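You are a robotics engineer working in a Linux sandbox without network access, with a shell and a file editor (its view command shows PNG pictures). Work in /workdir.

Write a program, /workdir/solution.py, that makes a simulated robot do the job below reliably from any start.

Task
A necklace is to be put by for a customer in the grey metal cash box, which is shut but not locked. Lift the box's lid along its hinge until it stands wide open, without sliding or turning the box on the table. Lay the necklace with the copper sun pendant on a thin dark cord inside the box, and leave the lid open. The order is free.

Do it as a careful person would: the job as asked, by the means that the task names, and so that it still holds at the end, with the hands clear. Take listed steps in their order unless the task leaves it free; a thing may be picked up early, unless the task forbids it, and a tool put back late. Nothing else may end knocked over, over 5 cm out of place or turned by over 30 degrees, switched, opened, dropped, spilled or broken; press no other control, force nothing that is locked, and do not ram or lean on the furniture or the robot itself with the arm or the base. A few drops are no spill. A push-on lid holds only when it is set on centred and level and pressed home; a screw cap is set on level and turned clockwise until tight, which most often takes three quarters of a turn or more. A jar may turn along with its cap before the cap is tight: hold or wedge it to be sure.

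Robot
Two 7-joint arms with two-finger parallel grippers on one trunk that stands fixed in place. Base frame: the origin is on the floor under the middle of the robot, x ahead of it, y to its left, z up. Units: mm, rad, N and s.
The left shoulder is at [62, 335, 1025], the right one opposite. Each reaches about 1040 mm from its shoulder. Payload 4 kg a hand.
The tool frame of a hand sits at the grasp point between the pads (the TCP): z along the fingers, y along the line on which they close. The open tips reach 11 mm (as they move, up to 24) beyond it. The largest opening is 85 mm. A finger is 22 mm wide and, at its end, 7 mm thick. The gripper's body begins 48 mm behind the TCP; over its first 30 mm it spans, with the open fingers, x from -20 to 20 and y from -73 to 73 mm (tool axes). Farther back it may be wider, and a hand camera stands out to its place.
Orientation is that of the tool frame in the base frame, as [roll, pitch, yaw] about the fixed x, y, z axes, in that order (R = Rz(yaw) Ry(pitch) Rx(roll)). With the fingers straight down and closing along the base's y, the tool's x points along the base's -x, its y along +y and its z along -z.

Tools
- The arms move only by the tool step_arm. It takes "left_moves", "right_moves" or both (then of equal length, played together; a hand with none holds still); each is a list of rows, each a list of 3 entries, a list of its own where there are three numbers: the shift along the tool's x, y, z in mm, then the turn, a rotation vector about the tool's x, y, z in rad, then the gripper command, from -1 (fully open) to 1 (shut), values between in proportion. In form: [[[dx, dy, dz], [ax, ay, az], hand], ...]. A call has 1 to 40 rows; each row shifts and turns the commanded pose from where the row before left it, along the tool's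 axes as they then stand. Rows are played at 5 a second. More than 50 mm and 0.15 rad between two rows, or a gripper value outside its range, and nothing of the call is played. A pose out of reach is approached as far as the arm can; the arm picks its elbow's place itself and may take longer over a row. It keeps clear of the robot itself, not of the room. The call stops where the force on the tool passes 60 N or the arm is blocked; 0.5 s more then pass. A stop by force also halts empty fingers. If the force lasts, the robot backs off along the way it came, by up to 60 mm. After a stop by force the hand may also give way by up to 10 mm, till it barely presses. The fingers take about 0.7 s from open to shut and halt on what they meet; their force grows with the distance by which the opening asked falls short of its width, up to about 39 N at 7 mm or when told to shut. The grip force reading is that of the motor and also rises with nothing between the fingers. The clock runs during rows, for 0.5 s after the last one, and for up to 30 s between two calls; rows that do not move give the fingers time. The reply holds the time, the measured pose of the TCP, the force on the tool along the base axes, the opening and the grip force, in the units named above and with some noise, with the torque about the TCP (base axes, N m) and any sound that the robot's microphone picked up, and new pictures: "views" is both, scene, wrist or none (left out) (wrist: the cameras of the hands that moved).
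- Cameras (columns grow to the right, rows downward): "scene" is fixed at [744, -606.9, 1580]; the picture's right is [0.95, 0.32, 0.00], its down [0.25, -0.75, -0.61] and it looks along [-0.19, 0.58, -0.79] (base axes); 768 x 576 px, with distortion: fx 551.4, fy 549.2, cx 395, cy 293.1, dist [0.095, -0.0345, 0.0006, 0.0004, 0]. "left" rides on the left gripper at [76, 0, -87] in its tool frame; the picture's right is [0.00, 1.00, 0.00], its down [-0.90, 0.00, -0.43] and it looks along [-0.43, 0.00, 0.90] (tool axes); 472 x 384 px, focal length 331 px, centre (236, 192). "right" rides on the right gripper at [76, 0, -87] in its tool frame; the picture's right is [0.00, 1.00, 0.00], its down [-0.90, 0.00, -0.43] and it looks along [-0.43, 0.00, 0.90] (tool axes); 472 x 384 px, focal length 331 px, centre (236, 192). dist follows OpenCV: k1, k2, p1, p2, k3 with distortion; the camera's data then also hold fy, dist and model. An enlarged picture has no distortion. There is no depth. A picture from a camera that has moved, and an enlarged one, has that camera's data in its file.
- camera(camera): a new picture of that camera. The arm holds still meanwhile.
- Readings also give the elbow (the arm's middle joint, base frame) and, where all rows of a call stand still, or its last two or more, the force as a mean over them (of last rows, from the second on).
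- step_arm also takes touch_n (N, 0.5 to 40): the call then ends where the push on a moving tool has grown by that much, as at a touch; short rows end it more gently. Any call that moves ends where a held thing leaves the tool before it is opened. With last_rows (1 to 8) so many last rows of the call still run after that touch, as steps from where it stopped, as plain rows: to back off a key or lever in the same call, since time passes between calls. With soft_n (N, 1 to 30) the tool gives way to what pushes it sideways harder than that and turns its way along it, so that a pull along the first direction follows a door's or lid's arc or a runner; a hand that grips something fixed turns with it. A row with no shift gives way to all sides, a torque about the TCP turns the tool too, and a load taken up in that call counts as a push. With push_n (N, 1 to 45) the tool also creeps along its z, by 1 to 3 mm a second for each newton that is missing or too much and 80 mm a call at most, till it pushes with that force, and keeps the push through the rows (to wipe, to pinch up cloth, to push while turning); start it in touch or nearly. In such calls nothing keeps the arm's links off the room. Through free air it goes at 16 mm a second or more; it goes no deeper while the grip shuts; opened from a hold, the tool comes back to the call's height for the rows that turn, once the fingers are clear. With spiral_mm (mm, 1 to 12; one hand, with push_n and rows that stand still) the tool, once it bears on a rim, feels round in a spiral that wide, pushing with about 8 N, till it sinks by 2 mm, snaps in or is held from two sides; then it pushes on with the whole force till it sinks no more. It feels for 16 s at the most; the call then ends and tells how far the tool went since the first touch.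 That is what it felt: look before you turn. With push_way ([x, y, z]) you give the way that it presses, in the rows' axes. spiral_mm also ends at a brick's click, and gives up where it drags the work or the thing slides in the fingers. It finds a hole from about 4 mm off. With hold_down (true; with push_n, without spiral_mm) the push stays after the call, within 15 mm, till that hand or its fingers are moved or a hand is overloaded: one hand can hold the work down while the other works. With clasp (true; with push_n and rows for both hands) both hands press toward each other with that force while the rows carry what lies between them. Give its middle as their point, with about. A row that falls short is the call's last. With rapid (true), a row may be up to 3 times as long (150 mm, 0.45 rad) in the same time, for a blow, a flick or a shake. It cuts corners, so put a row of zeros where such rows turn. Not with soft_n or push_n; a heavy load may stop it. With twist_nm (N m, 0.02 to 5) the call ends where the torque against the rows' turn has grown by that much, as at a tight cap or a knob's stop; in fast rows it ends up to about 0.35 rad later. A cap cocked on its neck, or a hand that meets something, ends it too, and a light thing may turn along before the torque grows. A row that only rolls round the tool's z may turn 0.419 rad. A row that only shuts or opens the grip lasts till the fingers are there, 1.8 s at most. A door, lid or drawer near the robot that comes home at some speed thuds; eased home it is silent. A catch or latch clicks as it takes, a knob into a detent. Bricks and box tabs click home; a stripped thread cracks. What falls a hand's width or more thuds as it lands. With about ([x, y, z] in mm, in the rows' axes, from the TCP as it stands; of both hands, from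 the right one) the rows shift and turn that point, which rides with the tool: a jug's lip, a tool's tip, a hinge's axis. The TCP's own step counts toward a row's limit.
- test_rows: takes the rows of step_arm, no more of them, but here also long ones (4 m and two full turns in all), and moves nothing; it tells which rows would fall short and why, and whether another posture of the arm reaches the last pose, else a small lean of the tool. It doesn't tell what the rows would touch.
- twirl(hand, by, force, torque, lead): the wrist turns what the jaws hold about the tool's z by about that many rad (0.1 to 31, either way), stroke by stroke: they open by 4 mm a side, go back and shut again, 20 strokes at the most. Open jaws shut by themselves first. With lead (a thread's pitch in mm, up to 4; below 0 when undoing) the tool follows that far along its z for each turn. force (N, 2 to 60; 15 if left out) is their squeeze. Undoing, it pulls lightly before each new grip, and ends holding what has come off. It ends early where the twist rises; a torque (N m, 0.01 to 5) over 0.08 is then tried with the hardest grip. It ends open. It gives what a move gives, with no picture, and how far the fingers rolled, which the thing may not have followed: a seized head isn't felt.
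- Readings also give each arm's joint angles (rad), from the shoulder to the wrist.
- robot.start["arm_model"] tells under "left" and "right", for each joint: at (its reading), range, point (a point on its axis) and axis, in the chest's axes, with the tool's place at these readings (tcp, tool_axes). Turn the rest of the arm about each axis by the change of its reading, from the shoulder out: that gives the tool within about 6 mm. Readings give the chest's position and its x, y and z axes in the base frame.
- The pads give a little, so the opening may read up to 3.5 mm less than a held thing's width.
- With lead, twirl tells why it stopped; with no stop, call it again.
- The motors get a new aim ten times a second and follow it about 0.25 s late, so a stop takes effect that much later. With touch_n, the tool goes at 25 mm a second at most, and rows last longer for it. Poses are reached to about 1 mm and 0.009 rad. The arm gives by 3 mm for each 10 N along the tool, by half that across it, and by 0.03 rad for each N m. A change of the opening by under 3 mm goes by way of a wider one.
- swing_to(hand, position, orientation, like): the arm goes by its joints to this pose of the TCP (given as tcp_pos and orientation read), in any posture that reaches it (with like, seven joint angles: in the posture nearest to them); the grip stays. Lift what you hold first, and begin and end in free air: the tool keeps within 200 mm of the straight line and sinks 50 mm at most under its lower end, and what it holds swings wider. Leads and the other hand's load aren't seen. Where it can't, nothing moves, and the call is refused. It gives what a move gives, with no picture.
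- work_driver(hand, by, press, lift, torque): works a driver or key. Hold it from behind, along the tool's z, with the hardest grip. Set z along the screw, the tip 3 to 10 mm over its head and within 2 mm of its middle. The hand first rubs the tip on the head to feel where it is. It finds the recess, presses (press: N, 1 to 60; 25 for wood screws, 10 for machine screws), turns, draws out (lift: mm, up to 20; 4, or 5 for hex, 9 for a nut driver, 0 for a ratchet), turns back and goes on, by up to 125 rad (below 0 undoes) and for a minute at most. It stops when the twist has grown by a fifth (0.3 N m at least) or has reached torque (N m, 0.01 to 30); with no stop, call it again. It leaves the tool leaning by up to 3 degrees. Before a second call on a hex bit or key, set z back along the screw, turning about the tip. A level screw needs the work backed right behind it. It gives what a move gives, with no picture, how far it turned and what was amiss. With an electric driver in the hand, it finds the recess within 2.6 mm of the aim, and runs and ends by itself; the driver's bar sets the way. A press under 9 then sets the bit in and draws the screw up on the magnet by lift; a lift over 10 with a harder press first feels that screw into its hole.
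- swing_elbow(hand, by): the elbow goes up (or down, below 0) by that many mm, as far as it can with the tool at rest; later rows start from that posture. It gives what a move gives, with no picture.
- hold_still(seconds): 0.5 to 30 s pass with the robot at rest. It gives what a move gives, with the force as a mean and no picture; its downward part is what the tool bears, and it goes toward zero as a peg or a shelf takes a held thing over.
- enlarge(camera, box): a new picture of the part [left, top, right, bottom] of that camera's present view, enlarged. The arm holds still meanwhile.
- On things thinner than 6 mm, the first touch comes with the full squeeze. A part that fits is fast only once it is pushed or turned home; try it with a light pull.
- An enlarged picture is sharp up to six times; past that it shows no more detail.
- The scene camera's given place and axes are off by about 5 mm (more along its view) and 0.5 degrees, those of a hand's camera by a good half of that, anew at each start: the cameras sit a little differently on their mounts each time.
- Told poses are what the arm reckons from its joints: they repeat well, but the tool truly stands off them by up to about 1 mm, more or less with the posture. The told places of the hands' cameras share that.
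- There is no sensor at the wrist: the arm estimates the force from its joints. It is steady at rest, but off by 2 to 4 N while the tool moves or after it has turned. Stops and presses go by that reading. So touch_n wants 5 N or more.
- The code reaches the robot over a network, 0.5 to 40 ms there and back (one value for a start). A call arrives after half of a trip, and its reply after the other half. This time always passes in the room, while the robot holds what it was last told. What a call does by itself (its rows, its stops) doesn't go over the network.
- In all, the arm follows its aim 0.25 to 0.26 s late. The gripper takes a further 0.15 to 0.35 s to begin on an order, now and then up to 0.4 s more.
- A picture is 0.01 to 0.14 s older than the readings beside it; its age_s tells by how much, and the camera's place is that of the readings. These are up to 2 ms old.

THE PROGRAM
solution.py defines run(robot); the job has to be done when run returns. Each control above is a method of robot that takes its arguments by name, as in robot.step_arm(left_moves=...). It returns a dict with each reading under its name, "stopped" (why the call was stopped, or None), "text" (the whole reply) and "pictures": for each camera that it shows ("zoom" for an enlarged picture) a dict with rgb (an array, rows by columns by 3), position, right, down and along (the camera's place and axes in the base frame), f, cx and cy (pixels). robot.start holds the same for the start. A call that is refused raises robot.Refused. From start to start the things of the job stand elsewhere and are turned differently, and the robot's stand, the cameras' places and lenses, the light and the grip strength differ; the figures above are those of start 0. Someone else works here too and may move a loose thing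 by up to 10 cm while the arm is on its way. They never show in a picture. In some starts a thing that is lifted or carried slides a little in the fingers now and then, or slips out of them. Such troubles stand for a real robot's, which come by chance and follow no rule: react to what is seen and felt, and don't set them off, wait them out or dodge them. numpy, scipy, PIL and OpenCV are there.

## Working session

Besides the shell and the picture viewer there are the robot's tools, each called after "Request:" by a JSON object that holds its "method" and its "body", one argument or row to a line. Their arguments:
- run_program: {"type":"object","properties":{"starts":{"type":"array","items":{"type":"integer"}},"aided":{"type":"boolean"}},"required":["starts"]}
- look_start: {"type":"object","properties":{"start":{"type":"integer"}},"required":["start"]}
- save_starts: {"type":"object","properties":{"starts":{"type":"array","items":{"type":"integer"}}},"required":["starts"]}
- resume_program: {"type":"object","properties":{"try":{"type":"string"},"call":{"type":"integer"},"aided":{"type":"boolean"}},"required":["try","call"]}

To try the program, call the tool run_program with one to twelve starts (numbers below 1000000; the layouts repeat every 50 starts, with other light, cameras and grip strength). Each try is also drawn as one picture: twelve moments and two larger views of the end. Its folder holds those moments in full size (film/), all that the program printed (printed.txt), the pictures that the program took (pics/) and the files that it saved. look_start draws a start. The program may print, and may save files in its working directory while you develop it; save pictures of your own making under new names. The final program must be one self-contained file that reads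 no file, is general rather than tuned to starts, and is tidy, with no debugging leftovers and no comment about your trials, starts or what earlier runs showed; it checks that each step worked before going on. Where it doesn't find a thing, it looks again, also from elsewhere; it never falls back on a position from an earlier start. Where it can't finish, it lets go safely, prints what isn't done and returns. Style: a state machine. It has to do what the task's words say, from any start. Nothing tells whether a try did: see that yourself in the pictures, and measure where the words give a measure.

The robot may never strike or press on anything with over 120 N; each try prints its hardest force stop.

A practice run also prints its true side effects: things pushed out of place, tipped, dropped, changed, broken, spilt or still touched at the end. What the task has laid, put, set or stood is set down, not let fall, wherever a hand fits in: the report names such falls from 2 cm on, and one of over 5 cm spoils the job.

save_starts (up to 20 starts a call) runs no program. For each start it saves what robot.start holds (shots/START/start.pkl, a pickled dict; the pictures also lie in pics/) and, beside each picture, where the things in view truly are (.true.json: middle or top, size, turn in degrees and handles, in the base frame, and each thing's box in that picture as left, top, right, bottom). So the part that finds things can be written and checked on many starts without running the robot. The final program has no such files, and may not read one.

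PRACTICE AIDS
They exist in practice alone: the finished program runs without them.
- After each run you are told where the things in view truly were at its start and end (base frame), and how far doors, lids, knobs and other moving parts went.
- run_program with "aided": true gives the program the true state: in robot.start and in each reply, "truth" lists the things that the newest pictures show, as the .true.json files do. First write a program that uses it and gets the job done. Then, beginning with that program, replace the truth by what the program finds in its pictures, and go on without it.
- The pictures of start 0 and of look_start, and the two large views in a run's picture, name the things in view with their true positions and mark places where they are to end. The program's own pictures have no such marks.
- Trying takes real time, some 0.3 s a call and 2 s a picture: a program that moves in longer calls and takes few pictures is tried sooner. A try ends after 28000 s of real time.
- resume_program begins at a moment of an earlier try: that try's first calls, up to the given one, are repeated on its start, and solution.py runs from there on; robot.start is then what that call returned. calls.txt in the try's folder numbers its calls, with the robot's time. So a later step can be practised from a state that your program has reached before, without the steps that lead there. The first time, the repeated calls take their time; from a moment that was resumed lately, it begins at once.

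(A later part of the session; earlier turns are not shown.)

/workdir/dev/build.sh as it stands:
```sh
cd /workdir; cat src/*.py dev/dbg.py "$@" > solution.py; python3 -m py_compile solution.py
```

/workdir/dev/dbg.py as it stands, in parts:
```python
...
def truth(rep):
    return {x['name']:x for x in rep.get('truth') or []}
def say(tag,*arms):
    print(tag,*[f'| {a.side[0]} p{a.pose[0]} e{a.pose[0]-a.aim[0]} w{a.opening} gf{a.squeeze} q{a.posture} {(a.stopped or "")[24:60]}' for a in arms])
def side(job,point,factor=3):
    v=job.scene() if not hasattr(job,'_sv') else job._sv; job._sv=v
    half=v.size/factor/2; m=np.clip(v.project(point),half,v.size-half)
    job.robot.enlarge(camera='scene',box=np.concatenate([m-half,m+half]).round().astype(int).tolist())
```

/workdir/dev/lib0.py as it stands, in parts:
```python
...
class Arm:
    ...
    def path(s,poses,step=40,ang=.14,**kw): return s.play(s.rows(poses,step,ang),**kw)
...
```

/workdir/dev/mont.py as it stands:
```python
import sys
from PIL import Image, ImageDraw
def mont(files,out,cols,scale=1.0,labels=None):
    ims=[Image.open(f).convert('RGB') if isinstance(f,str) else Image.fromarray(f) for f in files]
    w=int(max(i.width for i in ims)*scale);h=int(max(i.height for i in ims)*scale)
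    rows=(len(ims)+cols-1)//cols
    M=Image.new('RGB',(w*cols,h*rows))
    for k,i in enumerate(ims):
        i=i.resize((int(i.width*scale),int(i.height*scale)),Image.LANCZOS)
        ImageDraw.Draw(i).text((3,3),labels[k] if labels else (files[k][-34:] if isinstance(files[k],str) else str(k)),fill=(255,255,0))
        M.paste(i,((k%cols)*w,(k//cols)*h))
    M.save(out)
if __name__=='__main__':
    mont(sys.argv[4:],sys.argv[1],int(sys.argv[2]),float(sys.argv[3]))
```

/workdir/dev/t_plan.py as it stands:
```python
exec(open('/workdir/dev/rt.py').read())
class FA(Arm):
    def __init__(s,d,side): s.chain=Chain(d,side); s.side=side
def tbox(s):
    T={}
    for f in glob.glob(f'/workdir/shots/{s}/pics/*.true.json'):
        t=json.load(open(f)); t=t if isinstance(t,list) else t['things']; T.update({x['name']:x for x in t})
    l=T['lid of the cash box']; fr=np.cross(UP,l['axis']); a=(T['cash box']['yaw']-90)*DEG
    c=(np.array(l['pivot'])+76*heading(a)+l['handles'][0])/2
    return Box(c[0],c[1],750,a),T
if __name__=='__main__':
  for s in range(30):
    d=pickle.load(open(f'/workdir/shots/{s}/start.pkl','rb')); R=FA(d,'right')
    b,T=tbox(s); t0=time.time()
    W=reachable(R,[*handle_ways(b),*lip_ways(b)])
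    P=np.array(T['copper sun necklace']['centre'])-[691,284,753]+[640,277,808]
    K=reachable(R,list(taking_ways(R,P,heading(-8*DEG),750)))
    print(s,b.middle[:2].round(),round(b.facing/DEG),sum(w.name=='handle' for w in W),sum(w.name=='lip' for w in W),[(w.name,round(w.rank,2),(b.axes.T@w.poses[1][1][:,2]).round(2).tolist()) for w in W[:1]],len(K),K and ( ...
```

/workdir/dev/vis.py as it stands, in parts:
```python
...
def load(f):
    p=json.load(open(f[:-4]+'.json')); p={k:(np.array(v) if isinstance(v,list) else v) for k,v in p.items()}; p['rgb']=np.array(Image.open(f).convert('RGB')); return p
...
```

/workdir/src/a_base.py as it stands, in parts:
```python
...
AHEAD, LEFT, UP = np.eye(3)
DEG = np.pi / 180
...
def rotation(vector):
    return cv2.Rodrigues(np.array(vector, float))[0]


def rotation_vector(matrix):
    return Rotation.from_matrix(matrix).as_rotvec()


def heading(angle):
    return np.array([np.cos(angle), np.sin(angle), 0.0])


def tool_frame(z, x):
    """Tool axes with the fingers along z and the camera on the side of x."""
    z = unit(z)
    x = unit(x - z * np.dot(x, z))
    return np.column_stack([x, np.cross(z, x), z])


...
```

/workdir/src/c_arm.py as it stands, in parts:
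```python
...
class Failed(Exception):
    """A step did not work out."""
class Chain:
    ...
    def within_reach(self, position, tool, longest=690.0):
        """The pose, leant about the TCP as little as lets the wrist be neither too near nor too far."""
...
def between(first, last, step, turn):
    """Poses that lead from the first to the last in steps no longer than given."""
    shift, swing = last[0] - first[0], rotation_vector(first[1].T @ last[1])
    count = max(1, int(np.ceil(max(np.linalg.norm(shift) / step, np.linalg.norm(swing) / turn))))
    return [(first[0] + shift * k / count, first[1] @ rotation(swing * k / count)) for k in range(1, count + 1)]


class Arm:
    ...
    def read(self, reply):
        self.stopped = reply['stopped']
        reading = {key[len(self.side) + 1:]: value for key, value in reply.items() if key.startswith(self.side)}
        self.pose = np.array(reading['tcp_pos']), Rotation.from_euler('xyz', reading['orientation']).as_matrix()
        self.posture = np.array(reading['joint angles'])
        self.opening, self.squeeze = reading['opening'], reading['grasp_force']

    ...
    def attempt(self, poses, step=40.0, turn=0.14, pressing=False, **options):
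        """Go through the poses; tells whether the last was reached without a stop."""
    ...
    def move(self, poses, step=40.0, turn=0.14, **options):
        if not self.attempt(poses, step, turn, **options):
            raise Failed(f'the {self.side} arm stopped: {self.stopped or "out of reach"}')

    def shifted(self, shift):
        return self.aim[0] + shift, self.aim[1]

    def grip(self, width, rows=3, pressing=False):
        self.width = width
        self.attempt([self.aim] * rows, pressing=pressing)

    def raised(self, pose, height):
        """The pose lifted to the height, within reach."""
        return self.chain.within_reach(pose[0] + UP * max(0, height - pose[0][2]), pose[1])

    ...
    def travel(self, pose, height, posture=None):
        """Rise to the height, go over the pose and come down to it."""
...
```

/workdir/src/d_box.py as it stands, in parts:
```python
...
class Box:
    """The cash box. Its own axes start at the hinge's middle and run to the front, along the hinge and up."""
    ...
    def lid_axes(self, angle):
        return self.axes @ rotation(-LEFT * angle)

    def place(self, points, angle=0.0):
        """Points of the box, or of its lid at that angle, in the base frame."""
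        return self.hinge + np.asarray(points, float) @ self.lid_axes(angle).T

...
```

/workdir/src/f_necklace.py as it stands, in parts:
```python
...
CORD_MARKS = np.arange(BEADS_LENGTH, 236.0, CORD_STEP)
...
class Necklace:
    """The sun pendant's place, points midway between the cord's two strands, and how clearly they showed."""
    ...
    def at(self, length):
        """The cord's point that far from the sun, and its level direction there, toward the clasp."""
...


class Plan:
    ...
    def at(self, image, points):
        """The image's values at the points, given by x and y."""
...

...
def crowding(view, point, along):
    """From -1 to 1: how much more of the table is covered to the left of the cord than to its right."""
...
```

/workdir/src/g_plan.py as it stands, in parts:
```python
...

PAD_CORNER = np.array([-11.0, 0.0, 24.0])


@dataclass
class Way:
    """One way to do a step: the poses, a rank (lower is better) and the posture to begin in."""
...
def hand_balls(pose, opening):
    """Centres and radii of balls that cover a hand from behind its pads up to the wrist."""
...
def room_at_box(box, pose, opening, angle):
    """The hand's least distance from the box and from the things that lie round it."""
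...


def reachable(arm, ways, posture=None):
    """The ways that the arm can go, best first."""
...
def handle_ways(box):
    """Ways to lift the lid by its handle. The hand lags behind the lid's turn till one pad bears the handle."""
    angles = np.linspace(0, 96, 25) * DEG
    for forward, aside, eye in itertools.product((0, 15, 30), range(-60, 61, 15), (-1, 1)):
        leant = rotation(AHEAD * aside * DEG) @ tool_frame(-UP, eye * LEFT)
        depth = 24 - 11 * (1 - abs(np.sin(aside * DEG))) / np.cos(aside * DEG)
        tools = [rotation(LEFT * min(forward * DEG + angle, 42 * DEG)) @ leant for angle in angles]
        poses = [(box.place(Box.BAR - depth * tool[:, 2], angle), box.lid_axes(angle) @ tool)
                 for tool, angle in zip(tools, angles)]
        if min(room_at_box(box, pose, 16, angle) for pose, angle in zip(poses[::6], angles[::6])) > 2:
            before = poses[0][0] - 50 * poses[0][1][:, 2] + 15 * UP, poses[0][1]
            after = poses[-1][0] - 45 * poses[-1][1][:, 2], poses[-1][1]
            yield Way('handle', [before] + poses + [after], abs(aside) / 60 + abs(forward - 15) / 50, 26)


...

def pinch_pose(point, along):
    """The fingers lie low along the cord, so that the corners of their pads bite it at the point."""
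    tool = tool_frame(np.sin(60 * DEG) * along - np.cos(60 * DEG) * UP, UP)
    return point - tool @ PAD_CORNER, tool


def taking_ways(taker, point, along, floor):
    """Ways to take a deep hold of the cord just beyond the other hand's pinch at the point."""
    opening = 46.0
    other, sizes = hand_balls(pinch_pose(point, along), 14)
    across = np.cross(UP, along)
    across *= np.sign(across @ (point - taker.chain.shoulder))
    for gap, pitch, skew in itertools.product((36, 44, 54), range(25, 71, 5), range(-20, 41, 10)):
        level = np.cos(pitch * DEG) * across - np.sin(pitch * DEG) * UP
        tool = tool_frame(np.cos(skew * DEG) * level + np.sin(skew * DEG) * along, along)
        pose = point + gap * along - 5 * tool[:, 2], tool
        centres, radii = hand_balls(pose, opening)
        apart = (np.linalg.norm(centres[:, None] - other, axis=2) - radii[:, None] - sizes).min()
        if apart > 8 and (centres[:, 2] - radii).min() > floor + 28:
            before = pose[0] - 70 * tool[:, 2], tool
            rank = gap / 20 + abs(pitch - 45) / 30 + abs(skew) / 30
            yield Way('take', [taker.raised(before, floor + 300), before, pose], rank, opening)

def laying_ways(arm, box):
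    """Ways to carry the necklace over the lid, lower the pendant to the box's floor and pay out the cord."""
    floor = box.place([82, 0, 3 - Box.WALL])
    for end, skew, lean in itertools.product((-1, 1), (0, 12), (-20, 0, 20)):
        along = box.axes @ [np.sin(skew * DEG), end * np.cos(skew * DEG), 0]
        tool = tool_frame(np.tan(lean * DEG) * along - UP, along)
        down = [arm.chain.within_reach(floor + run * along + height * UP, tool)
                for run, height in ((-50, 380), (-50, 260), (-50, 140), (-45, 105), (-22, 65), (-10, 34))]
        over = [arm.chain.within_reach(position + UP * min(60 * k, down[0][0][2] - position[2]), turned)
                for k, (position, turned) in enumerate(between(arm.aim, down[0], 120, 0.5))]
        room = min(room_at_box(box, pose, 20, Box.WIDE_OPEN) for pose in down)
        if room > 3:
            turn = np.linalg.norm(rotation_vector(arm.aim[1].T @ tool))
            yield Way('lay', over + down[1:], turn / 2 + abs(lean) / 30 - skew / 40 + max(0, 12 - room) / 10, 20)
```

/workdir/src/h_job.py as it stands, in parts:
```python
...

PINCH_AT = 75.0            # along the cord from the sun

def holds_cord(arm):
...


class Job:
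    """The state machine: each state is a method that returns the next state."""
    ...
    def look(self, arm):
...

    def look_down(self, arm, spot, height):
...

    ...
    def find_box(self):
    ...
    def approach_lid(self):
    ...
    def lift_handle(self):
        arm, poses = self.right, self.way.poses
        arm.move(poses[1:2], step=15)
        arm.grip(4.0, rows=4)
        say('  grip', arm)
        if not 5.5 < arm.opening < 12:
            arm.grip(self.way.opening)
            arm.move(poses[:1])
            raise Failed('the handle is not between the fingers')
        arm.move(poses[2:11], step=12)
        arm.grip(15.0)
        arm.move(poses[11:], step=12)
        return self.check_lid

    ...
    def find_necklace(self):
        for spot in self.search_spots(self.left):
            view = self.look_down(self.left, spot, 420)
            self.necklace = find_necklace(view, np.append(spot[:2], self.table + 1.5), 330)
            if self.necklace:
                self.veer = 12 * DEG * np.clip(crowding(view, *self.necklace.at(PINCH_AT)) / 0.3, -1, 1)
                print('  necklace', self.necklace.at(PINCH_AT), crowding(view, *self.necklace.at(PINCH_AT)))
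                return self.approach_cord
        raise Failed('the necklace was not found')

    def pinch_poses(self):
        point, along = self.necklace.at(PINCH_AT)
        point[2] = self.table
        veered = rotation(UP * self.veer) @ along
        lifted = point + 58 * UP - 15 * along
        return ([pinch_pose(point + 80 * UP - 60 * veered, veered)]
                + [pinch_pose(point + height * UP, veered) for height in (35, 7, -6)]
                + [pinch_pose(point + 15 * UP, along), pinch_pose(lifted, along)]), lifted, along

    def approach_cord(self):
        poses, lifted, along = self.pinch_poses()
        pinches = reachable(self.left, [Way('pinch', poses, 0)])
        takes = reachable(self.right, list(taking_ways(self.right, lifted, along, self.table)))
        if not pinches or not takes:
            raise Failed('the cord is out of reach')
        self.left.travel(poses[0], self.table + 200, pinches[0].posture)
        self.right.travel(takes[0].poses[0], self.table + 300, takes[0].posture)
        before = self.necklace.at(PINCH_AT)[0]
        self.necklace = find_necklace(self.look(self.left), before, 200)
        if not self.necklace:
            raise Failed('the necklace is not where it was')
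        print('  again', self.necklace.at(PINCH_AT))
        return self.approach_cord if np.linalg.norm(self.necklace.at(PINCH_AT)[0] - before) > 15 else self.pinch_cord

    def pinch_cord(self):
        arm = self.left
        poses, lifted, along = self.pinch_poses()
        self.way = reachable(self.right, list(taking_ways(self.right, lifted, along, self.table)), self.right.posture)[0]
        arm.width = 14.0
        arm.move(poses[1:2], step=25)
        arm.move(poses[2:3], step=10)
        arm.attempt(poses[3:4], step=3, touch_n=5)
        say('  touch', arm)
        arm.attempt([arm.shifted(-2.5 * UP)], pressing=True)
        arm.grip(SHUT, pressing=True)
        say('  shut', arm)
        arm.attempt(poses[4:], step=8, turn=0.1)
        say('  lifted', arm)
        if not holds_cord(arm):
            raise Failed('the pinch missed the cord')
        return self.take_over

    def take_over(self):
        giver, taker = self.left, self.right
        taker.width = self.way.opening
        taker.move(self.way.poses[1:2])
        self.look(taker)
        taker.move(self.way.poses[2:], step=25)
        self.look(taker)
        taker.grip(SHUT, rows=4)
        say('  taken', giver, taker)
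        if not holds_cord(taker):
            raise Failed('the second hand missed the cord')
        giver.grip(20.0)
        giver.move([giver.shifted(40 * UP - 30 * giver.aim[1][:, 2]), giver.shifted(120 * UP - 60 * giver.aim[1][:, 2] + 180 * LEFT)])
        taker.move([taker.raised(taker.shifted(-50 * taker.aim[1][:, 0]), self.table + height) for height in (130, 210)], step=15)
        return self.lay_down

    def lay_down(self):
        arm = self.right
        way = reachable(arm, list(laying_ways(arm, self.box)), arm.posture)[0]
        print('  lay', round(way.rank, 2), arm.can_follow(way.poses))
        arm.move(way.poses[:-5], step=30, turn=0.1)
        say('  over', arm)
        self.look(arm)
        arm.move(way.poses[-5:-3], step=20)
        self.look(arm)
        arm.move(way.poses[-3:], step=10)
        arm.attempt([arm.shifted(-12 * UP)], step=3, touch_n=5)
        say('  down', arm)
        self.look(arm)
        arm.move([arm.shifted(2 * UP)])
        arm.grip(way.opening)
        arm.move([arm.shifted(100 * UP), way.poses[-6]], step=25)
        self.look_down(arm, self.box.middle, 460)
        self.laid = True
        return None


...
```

Request:
{"method": "resume_program", "body": {
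  "try": "032_start22",
  "call": 41
}}

```text
start 22: the program ran to its end; ended at 111 s after 37 calls; force stops 0; side effects: sun cord is still touched; picture: runs/034_start22/film.png
truly, at the start (base frame, mm): lid of the cash box middle [689.0, -320.0, 828.0], turned to -0.0 degrees (shut 0.0, open 100.0); copper sun necklace middle [741.0, 284.0, 753.0], turned -90.0 degrees; cash box middle [688.0, -317.0, 777.0], turned -167.0 degrees; cash box key middle [666.0, -253.0, 785.0], turned to 90.0 degrees (shut 0.0, open 90.0); turquoise shell pendant middle [630.0, 82.0, 757.0], turned -90.0 degrees; drop charm middle [627.0, 113.0, 756.0], turned -90.0 degrees; green stone pendant middle [631.0, 135.0, 759.0], turned -90.0 degrees; dolphin charm middle [636.0, 103.0, 756.0], turned -90.0 degrees; malachite sun pendant middle [635.0, 28.0, 758.0], turned -90.0 degrees; shell charm middle [652.0, 98.0, 756.0], turned -90.0 degrees; linen liner middle [652.0, 100.0, 753.0], turned -90.0 degrees; seahorse charm middle [659.0, 108.0, 758.0], turned -90.0 degrees; lapis sun pendant middle [635.0, -27.0, 758.0], turned -90.0 degrees; copper sun charm middle [666.0, 85.0, 758.0], turned -90.0 degrees; linen liner middle [652.0, -2.0, 754.0], turned -90.0 degrees; lapis pendant middle [672.0, 132.0, 758.0], turned -90.0 degrees
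truly, at the end (base frame, mm): lid of the cash box middle [715.0, -434.0, 878.0], turned to 100.0 degrees (shut 0.0, open 100.0); copper sun necklace middle [656.0, -330.0, 900.0], turned -56.0 degrees; open cash box top [689.0, -326.0, 753.0], turned -166.0 degrees; cash box middle [688.0, -322.0, 777.0], turned -166.0 degrees; cash box key middle [665.0, -258.0, 785.0], turned to 90.0 degrees (shut 0.0, open 90.0); lapis sun pendant middle [635.0, -27.0, 758.0], turned -90.0 degrees; linen liner middle [652.0, -2.0, 754.0], turned -90.0 degrees; garnet sun pendant middle [675.0, 0.0, 758.0], turned -90.0 degrees; malachite sun pendant middle [635.0, 28.0, 758.0], turned -90.0 degrees; linen liner middle [761.0, -2.0, 754.0], turned -90.0 degrees; rose quartz sun pendant middle [739.0, 29.0, 758.0], turned -90.0 degrees; amethyst sun pendant middle [779.0, 0.0, 758.0], turned -90.0 degrees; fish bead middle [676.0, 62.0, 757.0], turned -90.0 degrees; turquoise shell pendant middle [630.0, 82.0, 757.0], turned -90.0 degrees; enamel charm middle [691.0, 78.0, 756.0], turned -90.0 degrees; copper sun charm middle [666.0, 85.0, 758.0], turned -90.0 degrees
truly, parts that move: lid of the cash box turns from 0 (shut) to 100 (open) degrees: -0 at the start, -0 to 100 on the way, 100 at the end; cash box key turns from 0 (shut) to 90 (open) degrees: 90 at the start, 90 to 90 on the way, 90 at the end
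a | r p[718.9 263.8 816.5] e[ 0.1 -0.   0.3] w2.2 gf34.4 q[ 0.5  1.3 -0.5  0.7  0.   0.5 -0.7] 
up | r p[671.8 277.7 960.6] e[ 0.5 -0.2  0.6] w2.2 gf33.8 q[ 0.5  1.1 -0.5  0.8  0.1  0.6 -0.9] 
[(2.2, 33), (2.2, 34), (1.9, 33), (2.2, 32), (2.2, 33), (2.2, 33), (2.2, 32), (2.2, 32), (0.0, 30), (0.0, 30), (0.0, 30), (0.0, 30), (0.0, 30), (0.0, 30), (0.0, 30), (0.0, 30), (0.0, 31), (0.0, 30), (0.0, 30), (0.0, 31)]
solution.py:1064: UserWarning: Gimbal lock detected. Setting third angle to zero since it is not possible to uniquely determine all angles.
  L.travel((np.array([640,-130,900.]),tool_frame(np.array([.15,-1,0]),UP)),1000); L.look()
lean | r p[ 644.7 -340.8  932.1] e[0. 0. 0.] w0.0 gf30.1 q[-0.5  0.6 -0.6  1.5  0.3  0.8  0.3] 
lean | r p[ 642.5 -341.1  932.7] e[-0.1  0.5 -0.3] w0.0 gf30.0 q[-0.8  0.7 -0.8  1.9  0.2  0.2  0.4]
```

```bash
cd /workdir && cat > dev/g.py <<'E'
# g.py run cols scale gamma cam:slice ...
import sys,glob; sys.path.insert(0,'/workdir/dev')
from mont import mont
from PIL import Image; import numpy as np
run,cols,scale,g=sys.argv[1:5]; fs=[]
for d in ([sorted(glob.glob('/workdir/runs/*'))[-1]] if run=='last' else [d for r in run.split(',') for d in sorted(glob.glob(f'/workdir/runs/{r}'))]):
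  for a in sys.argv[5:]:
    cam,sl=a.split('=');f=sorted(glob.glob(f'{d}/pics/*{cam}.png')); fs+=eval('f['+sl+']')
mont([(255*(np.array(Image.open(f).convert('RGB').resize((472,384)))/255)**float(g)).astype('uint8') for f in fs],'/tmp/m.png',int(cols),float(scale),[f.split('/')[-3]+' '+f.split('/')[-1][:-4] for f in fs])
E
python3 dev/g.py last 4 .9 .6 right=-1: left=-3:
```

```text
(no output)
```

View /tmp/m.png

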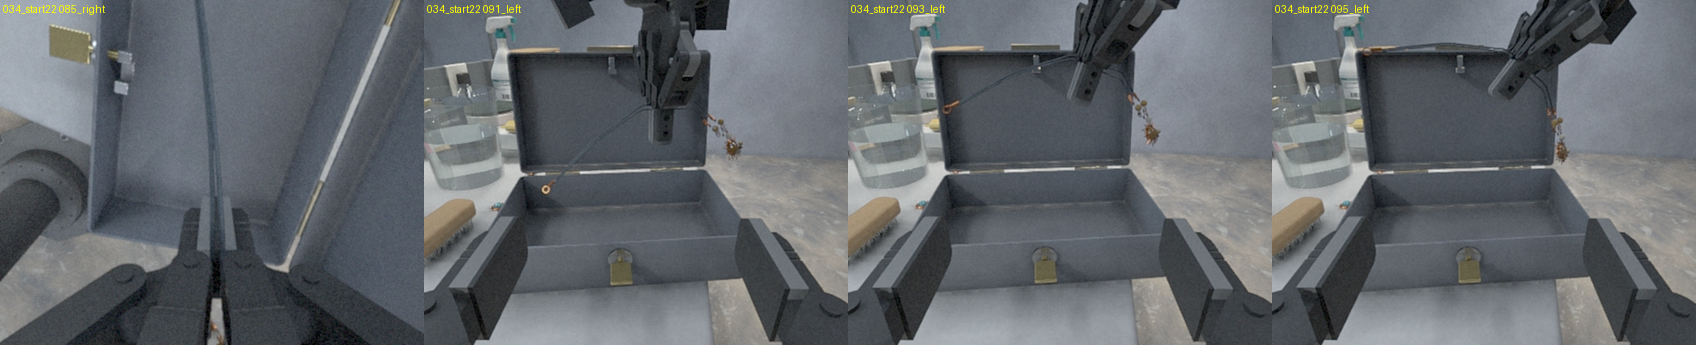

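```bash
cd /workdir && cat > dev/x5.py <<'E'
def run(robot):
    job=Job(robot); R=job.right
    job.find_box(); job.approach_lid(); poses=job.way.poses
    def tell(tag):
        r=robot.camera(camera='scene'); T=truth(r); h=robot.hold_still(seconds=.5)
        print(tag,T['cash box']['centre'],T['cash box']['yaw'],T['lid of the cash box']['now'],(np.array(h['right_force'])@job.box.axes),R.opening)
    R.move(poses[1:2],step=15); tell('at'); R.grip(4.0,rows=4); tell('grip')
    for k in (2,5,8): R.move(poses[k:k+3],step=12); tell((k+1)*4)
    R.grip(15.0); tell('loose')
    for k in (11,13,15,17,19,21,23): R.move(poses[k:k+2],step=12); tell(k*4)
    R.move(poses[25:26]); tell(96); R.move(poses[26:],step=12); tell('out')
E
sh dev/build.sh dev/x5.py
```

```text
(no output)
```

Request:
{"method": "run_program", "body": {
  "starts": [22],
  "aided": true
}}

```text
start 22: the program ran to its end; ended at 48 s after 57 calls; force stops 0; side effects: none; picture: runs/035_start22/film.png
truly, at the start (base frame, mm): lid of the cash box middle [689.0, -320.0, 828.0], turned to -0.0 degrees (shut 0.0, open 100.0); copper sun necklace middle [741.0, 284.0, 753.0], turned -90.0 degrees; cash box middle [688.0, -317.0, 777.0], turned -167.0 degrees; cash box key middle [666.0, -253.0, 785.0], turned to 90.0 degrees (shut 0.0, open 90.0); turquoise shell pendant middle [630.0, 82.0, 757.0], turned -90.0 degrees; drop charm middle [627.0, 113.0, 756.0], turned -90.0 degrees; green stone pendant middle [631.0, 135.0, 759.0], turned -90.0 degrees; dolphin charm middle [636.0, 103.0, 756.0], turned -90.0 degrees; malachite sun pendant middle [635.0, 28.0, 758.0], turned -90.0 degrees; shell charm middle [652.0, 98.0, 756.0], turned -90.0 degrees; linen liner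 middle [652.0, 100.0, 753.0], turned -90.0 degrees; seahorse charm middle [659.0, 108.0, 758.0], turned -90.0 degrees; lapis sun pendant middle [635.0, -27.0, 758.0], turned -90.0 degrees; copper sun charm middle [666.0, 85.0, 758.0], turned -90.0 degrees; linen liner middle [652.0, -2.0, 754.0], turned -90.0 degrees; lapis pendant middle [672.0, 132.0, 758.0], turned -90.0 degrees
truly, at the end (base frame, mm): lid of the cash box middle [715.0, -434.0, 878.0], turned to 100.0 degrees (shut 0.0, open 100.0); copper sun necklace middle [741.0, 284.0, 753.0], turned -90.0 degrees; open cash box top [689.0, -326.0, 753.0], turned -166.0 degrees; cash box middle [688.0, -321.0, 777.0], turned -166.0 degrees; rose quartz wrapped pendant middle [870.0, -520.0, 754.0], turned -90.0 degrees; garnet wrapped pendant middle [876.0, -491.0, 754.0], turned -90.0 degrees; turquoise wrapped pendant middle [872.0, -373.0, 754.0], turned -90.0 degrees; cash box key middle [666.0, -257.0, 785.0], turned to 90.0 degrees (shut 0.0, open 90.0); malachite wrapped pendant middle [870.0, -636.0, 754.0], turned -90.0 degrees; water jug middle [960.0, -435.0, 822.0], turned 110.0 degrees; box lid middle [945.0, -585.0, 797.0], turned -90.0 degrees; jewellery brush middle [890.0, -290.0, 767.0], turned -90.0 degrees; polish tin lid middle [978.0, -285.0, 771.0], turned -90.0 degrees; metal polish tin middle [978.0, -285.0, 761.0], turned -90.0 degrees; turquoise shell pendant middle [630.0, 82.0, 757.0], turned -90.0 degrees; drop charm middle [627.0, 113.0, 756.0], turned -90.0 degrees
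truly, parts that move: lid of the cash box turns from 0 (shut) to 100 (open) degrees: -0 at the start, -0 to 100 on the way, 100 at the end; cash box key turns from 0 (shut) to 90 (open) degrees: 90 at the start, 90 to 90 on the way, 90 at the end
  box [ 687.6 -322.4  750.5    1.8] 0.89 1.14
  near handle 0.5 0.79 0.9
at [688.0, -317.0, 777.0] -167.0 -0.0 [-1.7  1.1 -2.2] 25.5
grip [688.0, -317.0, 777.0] -167.0 -0.0 [ 0.8  2.8 -2.5] 8.1
12 [688.0, -320.0, 777.0] -166.0 9.0 [ 3.5  1.7 -6. ] 8.1
24 [688.0, -320.0, 777.0] -166.0 22.5 [ 0.7  3.  -6.7] 8.1
36 [688.0, -321.0, 777.0] -166.0 34.8 [ 0.7  5.4 -5.7] 8.1
loose [688.0, -321.0, 777.0] -166.0 32.7 [ 1.1  2.4 -3. ] 14.8
44 [688.0, -321.0, 777.0] -166.0 39.5 [ 3.9  1.4 -0.9] 15.2
52 [688.0, -321.0, 777.0] -166.0 47.6 [ 2.   3.3 -0.4] 15.2
60 [688.0, -321.0, 777.0] -166.0 56.7 [ 1.   2.4 -1.3] 14.8
68 [688.0, -321.0, 777.0] -166.0 64.7 [ 3.7  2.5 -2.8] 14.8
76 [688.0, -321.0, 777.0] -166.0 74.1 [ 0.4  3.3 -2.6] 14.8
84 [688.0, -321.0, 777.0] -166.0 81.3 [ 1.2  2.6 -3.7] 14.8
92 [688.0, -321.0, 777.0] -166.0 89.7 [-1.4  3.  -3.9] 14.8
96 [688.0, -321.0, 777.0] -166.0 94.2 [-0.5  4.2 -3.7] 14.4
out [688.0, -321.0, 777.0] -166.0 100.0 [ 2.   4.  -3.2] 14.8
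```

```bash
cd /workdir && python3 - <<'E'
s=open('src/g_plan.py').read()
s=s.replace('''        poses = [(box.place(Box.BAR - depth * tool[:, 2], angle), box.lid_axes(angle) @ tool)
''','''        poses = [(box.place(Box.BAR - depth * tool[:, 2], angle) + ARM_SAG * (angle > 0) * UP, box.lid_axes(angle) @ tool)
''')
s=s.replace('''PAD_CORNER = np.array([-11.0, 0.0, 24.0])
''','''PAD_CORNER = np.array([-11.0, 0.0, 24.0])
CRADLE = np.array([0.0, 0.0, -15.0])        # where a cord rests behind the shut pads
ARM_SAG = 2.5                               # how far the arm gives under the lid's weight
''')
a=s.index('def taking_ways')
s=s[:a]+'''def taking_ways(taker, point, along, floor):
    """Ways to shut the fingers round the cord just beyond the other hand's pinch at the point.

    A squeezed cord rolls out between the pads, so the pads meet beyond it and it rests behind them.
    """
    opening = 38.0
    other, sizes = hand_balls(pinch_pose(point, along), 14)
    across = np.cross(UP, along)
    across *= np.sign(across @ (point - taker.chain.shoulder))
    for gap, pitch, skew in itertools.product((42, 48, 56), range(20, 61, 5), range(-20, 41, 10)):
        level = np.cos(pitch * DEG) * across - np.sin(pitch * DEG) * UP
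        tool = tool_frame(np.cos(skew * DEG) * level + np.sin(skew * DEG) * along, along)
        pose = point + gap * along - tool @ (CRADLE - 4 * UP), tool
        centres, radii = hand_balls(pose, opening)
        apart = (np.linalg.norm(centres[:, None] - other, axis=2) - radii[:, None] - sizes).min()
        if apart > 8 and (centres[:, 2] - radii - np.where(radii > 10, 26, 12)).min() > floor:
            before = pose[0] - 80 * tool[:, 2], tool
            rank = gap / 20 + abs(pitch - 40) / 30 + abs(skew) / 30
            yield Way('take', [taker.raised(before, floor + 300), before, pose], rank, opening)


def laying_ways(arm, box):
    """Ways to carry the necklace over the lid and lay it along the box, the pendant first."""
    floor = box.place([78, 0, 3 - Box.WALL])
    steps = ((-10, 400, 10), (-10, 270, 20), (-10, 150, 28), (-28, 95, 28), (-28, 68, 22), (-14, 50, 10))
    for end, skew, leaning in itertools.product((-1, 1), (5, 16), (1.0, 0.6)):
        along = box.axes @ [np.sin(skew * DEG), end * np.cos(skew * DEG), 0]
        down = []
        for run, height, lean in steps:
            cradle = floor + run * along + height * UP
            tool = arm.chain.within_reach(cradle, tool_frame(np.tan(leaning * lean * DEG) * along - UP, along))[1]
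            down.append((cradle - tool @ CRADLE, tool))
        over = [arm.chain.within_reach(position + UP * min(60 * k, down[0][0][2] - position[2]), turned)
                for k, (position, turned) in enumerate(between(arm.aim, down[0], 120, 0.5))]
        room = min(room_at_box(box, pose, 20, Box.WIDE_OPEN) for pose in down)
        if room > 3:
            turn = np.linalg.norm(rotation_vector(arm.aim[1].T @ down[0][1]))
            yield Way('lay', over + down[1:], turn / 2 - leaning - skew / 30 + max(0, 10 - room) / 10, 20)


'''
open('src/g_plan.py','w').write(s)
s=open('src/h_job.py').read()
s=s.replace('point + 58 * UP','point + 64 * UP').replace('PINCH_AT = 75.0','PINCH_AT = 72.0')
s=s.replace('''        self.look(taker)
        taker.move(self.way.poses[2:], step=25)
        self.look(taker)
''','''        taker.move(self.way.poses[2:], step=20)
''')
s=s.replace('''        if not holds_cord(taker):
            raise Failed('the second hand missed the cord')
''','''        self.look(taker)
''')
s=s.replace('''step=15)
        return self.lay_down''','''step=15)
        self.look(taker)
        return self.lay_down''')
s=s.replace('''        arm.move(way.poses[-5:-3], step=20)
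        self.look(arm)
        arm.move(way.poses[-3:], step=10)
        arm.attempt([arm.shifted(-12 * UP)], step=3, touch_n=5)
        say('  down', arm)
        self.look(arm)
''','''        arm.move(way.poses[-5:-3], step=20)
        side(self,self.box.middle+80*UP,2.5)
        arm.move(way.poses[-3:], step=10)
        arm.attempt([arm.shifted(-15 * UP)], step=3, touch_n=5)
        say('  down', arm)
        side(self,self.box.middle+80*UP,2.5)
''')
s=s.replace('''        self.look_down(arm, self.box.middle, 460)
        self.laid''','''        self.look_down(arm, self.box.middle, 400)
        self.laid''')
open('src/h_job.py','w').write(s)
E
cat > /tmp/a.py <<'E'
__name__='x'
exec(open('/workdir/dev/t_plan.py').read())
for s in range(30):
    d=pickle.load(open(f'/workdir/shots/{s}/start.pkl','rb')); R=FA(d,'right')
    b,T=tbox(s); t0=time.time(); al=heading(-9*DEG)
    P=np.array(T['copper sun necklace']['centre'])-[691,284,753]+[635,278,814]
    K=reachable(R,list(taking_ways(R,P,al,750)))
    if not K: print(s,'none'); continue
    p,t=K[0].poses[-1]; R.aim=R.raised((p-50*t[:,0],t),960)
    W=reachable(R,list(laying_ways(R,b)),K[0].posture)
    print(s,P[:2],len(K),round(K[0].rank,2),'gap',round((p+t@CRADLE-P)@al),t[:,2],'| lay',len(W),W and (round(W[0].rank,2),W[0].poses[-1][1][:,0],W[0].poses[-1][1][:,2]))
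E
python3 /tmp/a.py | sed 's/np.float64//g;s/array//g'; sh dev/build.sh
```

```text
0 [635. 278.] 29 2.1 gap 42 [ 0.12  0.76 -0.64] | lay 8 ((-0.79), ([ 0.24, -0.96,  0.17]), ([ 0.04, -0.17, -0.98]))
1 [635. 228.] 39 2.1 gap 42 [ 0.12  0.76 -0.64] | lay 8 ((-0.68), ([ 0.  , -0.98,  0.17]), ([ 0.  , -0.17, -0.98]))
2 [685. 228.] 23 2.43 gap 43 [ 0.29  0.72 -0.63] | lay 8 ((-0.79), ([ 0.17, -0.97,  0.17]), ([ 0.03, -0.17, -0.98]))
3 [685. 278.] 11 2.43 gap 43 [ 0.29  0.72 -0.63] | lay 8 ((-1.05), ([ 0.98, -0.07,  0.17]), ([ 0.17, -0.01, -0.98]))
4 [635. 278.] 29 2.1 gap 42 [ 0.12  0.76 -0.64] | lay 8 ((-0.91), ([0.77, 0.62, 0.17]), ([ 0.13,  0.11, -0.98]))
5 [635. 278.] 29 2.1 gap 42 [ 0.12  0.76 -0.64] | lay 8 ((-0.97), ([0.87, 0.46, 0.17]), ([ 0.15,  0.08, -0.98]))
6 [635. 328.] 15 2.43 gap 43 [ 0.29  0.72 -0.63] | lay 8 ((-0.86), ([ 0.27, -0.95,  0.17]), ([ 0.05, -0.17, -0.98]))
7 [735. 228.] 6 3.47 gap 57 [ 0.45  0.66 -0.6 ] | lay 8 ((-0.88), ([-0.02, -0.99,  0.17]), ([ 0.04, -0.17, -0.99]))
8 none
9 [685. 328.] 2 4.29 gap 57 [ 0.45  0.66 -0.6 ] | lay 8 ((-0.82), ([-0.09, -0.98,  0.17]), ([-0.02, -0.17, -0.98]))
10 [685. 228.] 23 2.43 gap 43 [ 0.29  0.72 -0.63] | lay 8 ((-0.81), ([ 0.14, -0.98,  0.17]), ([ 0.02, -0.17, -0.98]))
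11 [635. 228.] 39 2.1 gap 42 [ 0.12  0.76 -0.64] | lay 8 ((-0.67), ([ 0.07, -0.98,  0.17]), ([ 0.01, -0.17, -0.98]))
12 [735. 278.] 1 5.69 gap 57 [ 0.45  0.66 -0.6 ] | lay 6 ((-1.06), ([ 0.88, -0.45,  0.17]), ([ 0.15, -0.08, -0.98]))
13 [735. 278.] 1 5.66 gap 57 [ 0.45  0.66 -0.6 ] | lay 8 ((-0.9), ([ 0.27, -0.95,  0.17]), ([ 0.05, -0.17, -0.98]))
14 [735. 228.] 6 3.47 gap 57 [ 0.45  0.66 -0.6 ] | lay 8 ((-0.92), ([0.91, 0.38, 0.17]), ([ 0.16,  0.07, -0.98]))
15 [735. 278.] 1 5.66 gap 57 [ 0.45  0.66 -0.6 ] | lay 8 ((-0.76), ([-0.24, -0.96,  0.17]), ([-0.04, -0.17, -0.98]))
16 [685. 278.] 11 2.43 gap 43 [ 0.29  0.72 -0.63] | lay 8 ((-0.7), ([-0.32, -0.93,  0.17]), ([-0.05, -0.16, -0.99]))
17 [735. 278.] 1 5.65 gap 57 [ 0.45  0.66 -0.6 ] | lay 8 ((-0.67), ([-0.52, -0.85,  0.08]), ([ 0.04, -0.12, -0.99]))
18 [685. 278.] 11 2.43 gap 43 [ 0.29  0.72 -0.63] | lay 8 ((-0.99), ([ 0.7 , -0.7 ,  0.17]), ([ 0.12, -0.12, -0.98]))
19 [635. 278.] 29 2.1 gap 42 [ 0.12  0.76 -0.64] | lay 8 ((-0.53), ([-0.34, -0.93,  0.17]), ([-0.06, -0.16, -0.98]))
20 [685. 278.] 11 2.43 gap 43 [ 0.29  0.72 -0.63] | lay 8 ((-0.85), ([0.73, 0.66, 0.17]), ([ 0.13,  0.12, -0.98]))
21 [685. 328.] 2 4.29 gap 57 [ 0.45  0.66 -0.6 ] | lay 8 ((-0.78), ([-0.02, -0.98,  0.17]), ([-0.  , -0.17, -0.98]))
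22 [685. 278.] 11 2.43 gap 43 [ 0.29  0.72 -0.63] | lay 6 ((-0.94), ([0.86, 0.48, 0.17]), ([ 0.15,  0.08, -0.98]))
23 [735. 278.] 1 5.66 gap 57 [ 0.45  0.66 -0.6 ] | lay 8 ((-1.0), ([ 0.55, -0.82,  0.17]), ([ 0.1 , -0.14, -0.98]))
24 [685. 278.] 11 2.43 gap 43 [ 0.29  0.72 -0.63] | lay 5 ((-1.02), ([0.96, 0.22, 0.17]), ([ 0.17,  0.04, -0.98]))
25 [635. 278.] 29 2.1 gap 42 [ 0.12  0.76 -0.64] | lay 8 ((-0.65), ([-0.3 , -0.94,  0.17]), ([-0.05, -0.17, -0.98]))
26 [685. 278.] 11 2.43 gap 43 [ 0.29  0.72 -0.63] | lay 8 ((-0.63), ([-0.29, -0.94,  0.17]), ([-0.05, -0.17, -0.98]))
27 [635. 328.] 15 2.43 gap 43 [ 0.29  0.72 -0.63] | lay 8 ((-0.6), ([-0.22, -0.96,  0.17]), ([-0.04, -0.17, -0.98]))
28 [685. 278.] 11 2.43 gap 43 [ 0.29  0.72 -0.63] | lay 8 ((-0.81), ([ 0.09, -0.98,  0.17]), ([ 0.02, -0.17, -0.98]))
29 [635. 278.] 29 2.1 gap 42 [ 0.12  0.76 -0.64] | lay 8 ((-0.59), ([-0.17, -0.97,  0.17]), ([-0.03, -0.17, -0.98]))
```

```bash
cd /workdir && python3 - <<'E'
s=open('src/g_plan.py').read()
s=s.replace('itertools.product((42, 48, 56), range(20, 61, 5), range(-20, 41, 10))','itertools.product((43, 49), range(20, 61, 5), range(-20, 31, 10))')
s=s.replace('''            before = pose[0] - 80 * tool[:, 2], tool
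            rank = gap / 20 + abs(pitch - 40) / 30 + abs(skew) / 30
            yield Way('take', [taker.raised(before, floor + 300), before, pose], rank, opening)
''','''            rank = (gap - 43) / 20 + abs(pitch - 40) / 30 + abs(skew) / 30
            yield Way('take', [(pose[0] - 150 * tool[:, 2], tool), pose], rank, opening)


def picking_ways(giver, taker, necklace, veer, floor):
    """The best pair of ways for one hand to pinch the cord up and for the other to take it over."""
    point, along = necklace.at(PINCH_AT)
    point[2] = floor
    veered = rotation(UP * veer) @ along
    down = [pinch_pose(point + height * UP - back * veered, veered) for height, back in ((80, 60), (35, 0), (7, 0), (-6, 0))]
    pairs = []
    for height, back in ((64, 15), (72, 45), (82, 80), (85, 130), (85, 190)):
        raised = point + height * UP - back * along
        up = [pinch_pose(point + 15 * UP, along), pinch_pose(point + 64 * UP - 15 * along, along), pinch_pose(raised, along)]
        if all(pinch.rank + take.rank > back / 50 for pinch, take in pairs):
            pairs += zip(reachable(giver, [Way('pinch', down + up, back / 50, 14)]),
                         reachable(taker, list(taking_ways(taker, raised, along, floor))))
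    if not pairs:
        raise Failed('the cord is out of reach')
    return min(pairs, key=lambda pair: pair[0].rank + pair[1].rank)
''')
s=s.replace('''ARM_SAG =''','''PINCH_AT = 72.0                             # along the cord from the sun
ARM_SAG =''')
open('src/g_plan.py','w').write(s)
s=open('src/h_job.py').read()
s=s.replace('''
PINCH_AT = 72.0            # along the cord from the sun

''','')
a=s.index('    def pinch_poses'); b=s.index('        arm.move(poses[1:2], step=25)')
s=s[:a]+'''    def approach_cord(self):
        pinch, take = picking_ways(self.left, self.right, self.necklace, self.veer, self.table)
        self.left.travel(pinch.poses[0], self.table + 200, pinch.posture)
        self.right.width = take.opening
        self.right.travel(take.poses[0], self.table + 300, take.posture)
        before = self.necklace.at(PINCH_AT)[0]
        self.necklace = find_necklace(self.look(self.left), before, 200)
        if not self.necklace:
            raise Failed('the necklace is not where it was')
        print('  again', self.necklace.at(PINCH_AT)[0], round(pinch.rank, 2), round(take.rank, 2))
        return self.approach_cord if np.linalg.norm(self.necklace.at(PINCH_AT)[0] - before) > 15 else self.pinch_cord

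    def pinch_cord(self):
        pinch, self.way = picking_ways(self.left, self.right, self.necklace, self.veer, self.table)
        arm, poses = self.left, pinch.poses
        arm.width = pinch.opening
'''+s[b:]
s=s.replace('''        taker.width = self.way.opening
        taker.move(self.way.poses[1:2])
        taker.move(self.way.poses[2:], step=20)
''','''        taker.move(self.way.poses[1:], step=22)
''')
s=s.replace("        say('  touch', arm)\n","").replace("        say('  shut', arm)\n","").replace("        say('  over', arm)\n","").replace("say('  lifted', arm)","print('  lifted', arm.opening)").replace("say('  taken', giver, taker)","print('  taken', giver.opening, taker.opening, taker.stopped)").replace("say('  down', arm)","print('  down', arm.pose[0])").replace("say('  grip', arm)","print('  grip', arm.opening)")
s=s.replace("print('  necklace', self.necklace.at(PINCH_AT), crowding(view, *self.necklace.at(PINCH_AT)))","print('  necklace', self.necklace.at(PINCH_AT)[0], round(self.veer / DEG))")
open('src/h_job.py','w').write(s)
E
cat > /tmp/a.py <<'E'
__name__='x'
exec(open('/workdir/dev/t_plan.py').read())
d=pickle.load(open(f'/workdir/shots/0/start.pkl','rb')); R=FA(d,'right'); L=FA(d,'left')
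for x in (600,650,700,750,850):
  for y in (125,225,275,325,425):
    al=heading(-9*DEG); P=np.array([x,y,751.5]); t0=time.time()
    n=Necklace(P-72*al,P+np.outer(CORD_MARKS-72,al),None)
    try: a,b=picking_ways(L,R,n,-12*DEG,750)
    except Failed: print(x,y,'none'); continue
    print(x,y,round(a.rank,2),round(b.rank,2),b.poses[-1][0].round(),b.poses[-1][1][:,2],round(time.time()-t0,1))
E
python3 /tmp/a.py | sed 's/np.float64//g;s/array//g'; sh dev/build.sh
```

```text
600 125 none
600 225 none
600 275 none
600 325 none
600 425 2.28 1.42 [642. 432. 803.] [ 0.45  0.66 -0.6 ] 0.8
650 125 2.49 0.0 [680. 135. 802.] [ 0.12  0.76 -0.64] 0.6
650 225 2.72 0.0 [680. 235. 802.] [ 0.12  0.76 -0.64] 0.8
650 275 2.45 0.0 [680. 285. 802.] [ 0.12  0.76 -0.64] 0.6
650 325 1.91 0.33 [683. 334. 802.] [ 0.29  0.72 -0.63] 0.6
650 425 2.27 1.38 [663. 439. 813.] [ 0.47  0.75 -0.47] 0.8
700 125 0.95 0.0 [730. 135. 802.] [ 0.12  0.76 -0.64] 0.3
700 225 1.12 0.33 [733. 234. 802.] [ 0.29  0.72 -0.63] 0.3
700 275 0.89 0.33 [733. 284. 802.] [ 0.29  0.72 -0.63] 0.3
700 325 0.66 1.29 [742. 332. 803.] [ 0.45  0.66 -0.6 ] 0.5
700 425 2.64 1.33 [672. 446. 826.] [ 0.48  0.82 -0.32] 1.0
750 125 0.3 0.33 [783. 134. 802.] [ 0.29  0.72 -0.63] 0.1
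750 225 0.9 0.33 [754. 239. 810.] [ 0.29  0.72 -0.63] 0.3
750 275 0.9 0.67 [754. 291. 813.] [ 0.3   0.82 -0.49] 0.3
750 325 0.9 1.76 [763. 339. 813.] [ 0.47  0.75 -0.47] 0.8
750 425 3.51 1.79 [673. 454. 829.] [ 0.48  0.82 -0.32] 1.0
850 125 0.9 1.13 [863. 138. 812.] [ 0.46  0.71 -0.54] 0.6
850 225 1.6 1.33 [822. 246. 826.] [ 0.48  0.82 -0.32] 0.8
850 275 2.6 1.28 [779. 301. 825.] [ 0.46  0.71 -0.54] 1.0
850 325 2.6 2.26 [773. 354. 829.] [ 0.48  0.82 -0.32] 1.0
850 425 none
```

```bash
cd /workdir && python3 - <<'E'
s=open('src/g_plan.py').read()
s=s.replace('''def pinch_pose(point, along):''','''def pinch_pose(point, along, lean):''').replace('np.sin(60 * DEG) * along - np.cos(60 * DEG) * UP','np.sin(lean * DEG) * along - np.cos(lean * DEG) * UP')
s=s.replace('def taking_ways(taker, point, along, floor):','def taking_ways(taker, pinch, point, along, floor):').replace('hand_balls(pinch_pose(point, along), 14)','hand_balls(pinch, 14)')
a=s.index('    down = [pinch_pose(point + height'); b=s.index('    if not pairs:')
s=s[:a]+'''    pairs = []
    for rank, lean, height, back in ((0, 60, 64, 15), (0.6, 60, 72, 45), (1.3, 60, 82, 80), (2, 54, 64, 0), (2.4, 60, 85, 140)):
        if all(pinch.rank + take.rank > rank for pinch, take in pairs):
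            raised = point + height * UP - back * along
            poses = [giver.chain.within_reach(*pinch_pose(point + 90 * UP - 70 * veered, veered, 45))]
            poses += [pinch_pose(point + above * UP, veered, lean) for above in (35, 7, -6)]
            poses += [pinch_pose(spot, along, lean) for spot in (point + 15 * UP, point + 50 * UP - back / 5 * along, raised)]
            pairs += zip(reachable(giver, [Way('pinch', poses, rank, 14)]),
                         reachable(taker, list(taking_ways(taker, poses[-1], raised, along, floor))))
'''+s[b:]
open('src/g_plan.py','w').write(s)
E
sed -i 's/for x in (600,650,700,750,850)/for x in (600,625,650,750)/; s/for y in (125,225,275,325,425)/for y in (225,325)/' /tmp/a.py; python3 /tmp/a.py | sed 's/np.float64//g;s/array//g'; sh dev/build.sh
```

```text
600 225 3.07 0.0 [630. 235. 802.] [ 0.12  0.76 -0.64] 1.0
600 325 4.14 0.0 [645. 333. 802.] [ 0.12  0.76 -0.64] 1.0
625 225 2.32 0.0 [655. 235. 802.] [ 0.12  0.76 -0.64] 0.8
625 325 2.36 0.0 [655. 335. 802.] [ 0.12  0.76 -0.64] 0.8
650 225 1.55 0.0 [680. 235. 802.] [ 0.12  0.76 -0.64] 0.6
650 325 1.6 0.33 [683. 334. 802.] [ 0.29  0.72 -0.63] 0.6
750 225 0.6 0.33 [754. 239. 810.] [ 0.29  0.72 -0.63] 0.4
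750 325 0.6 1.76 [763. 339. 813.] [ 0.47  0.75 -0.47] 0.8
```

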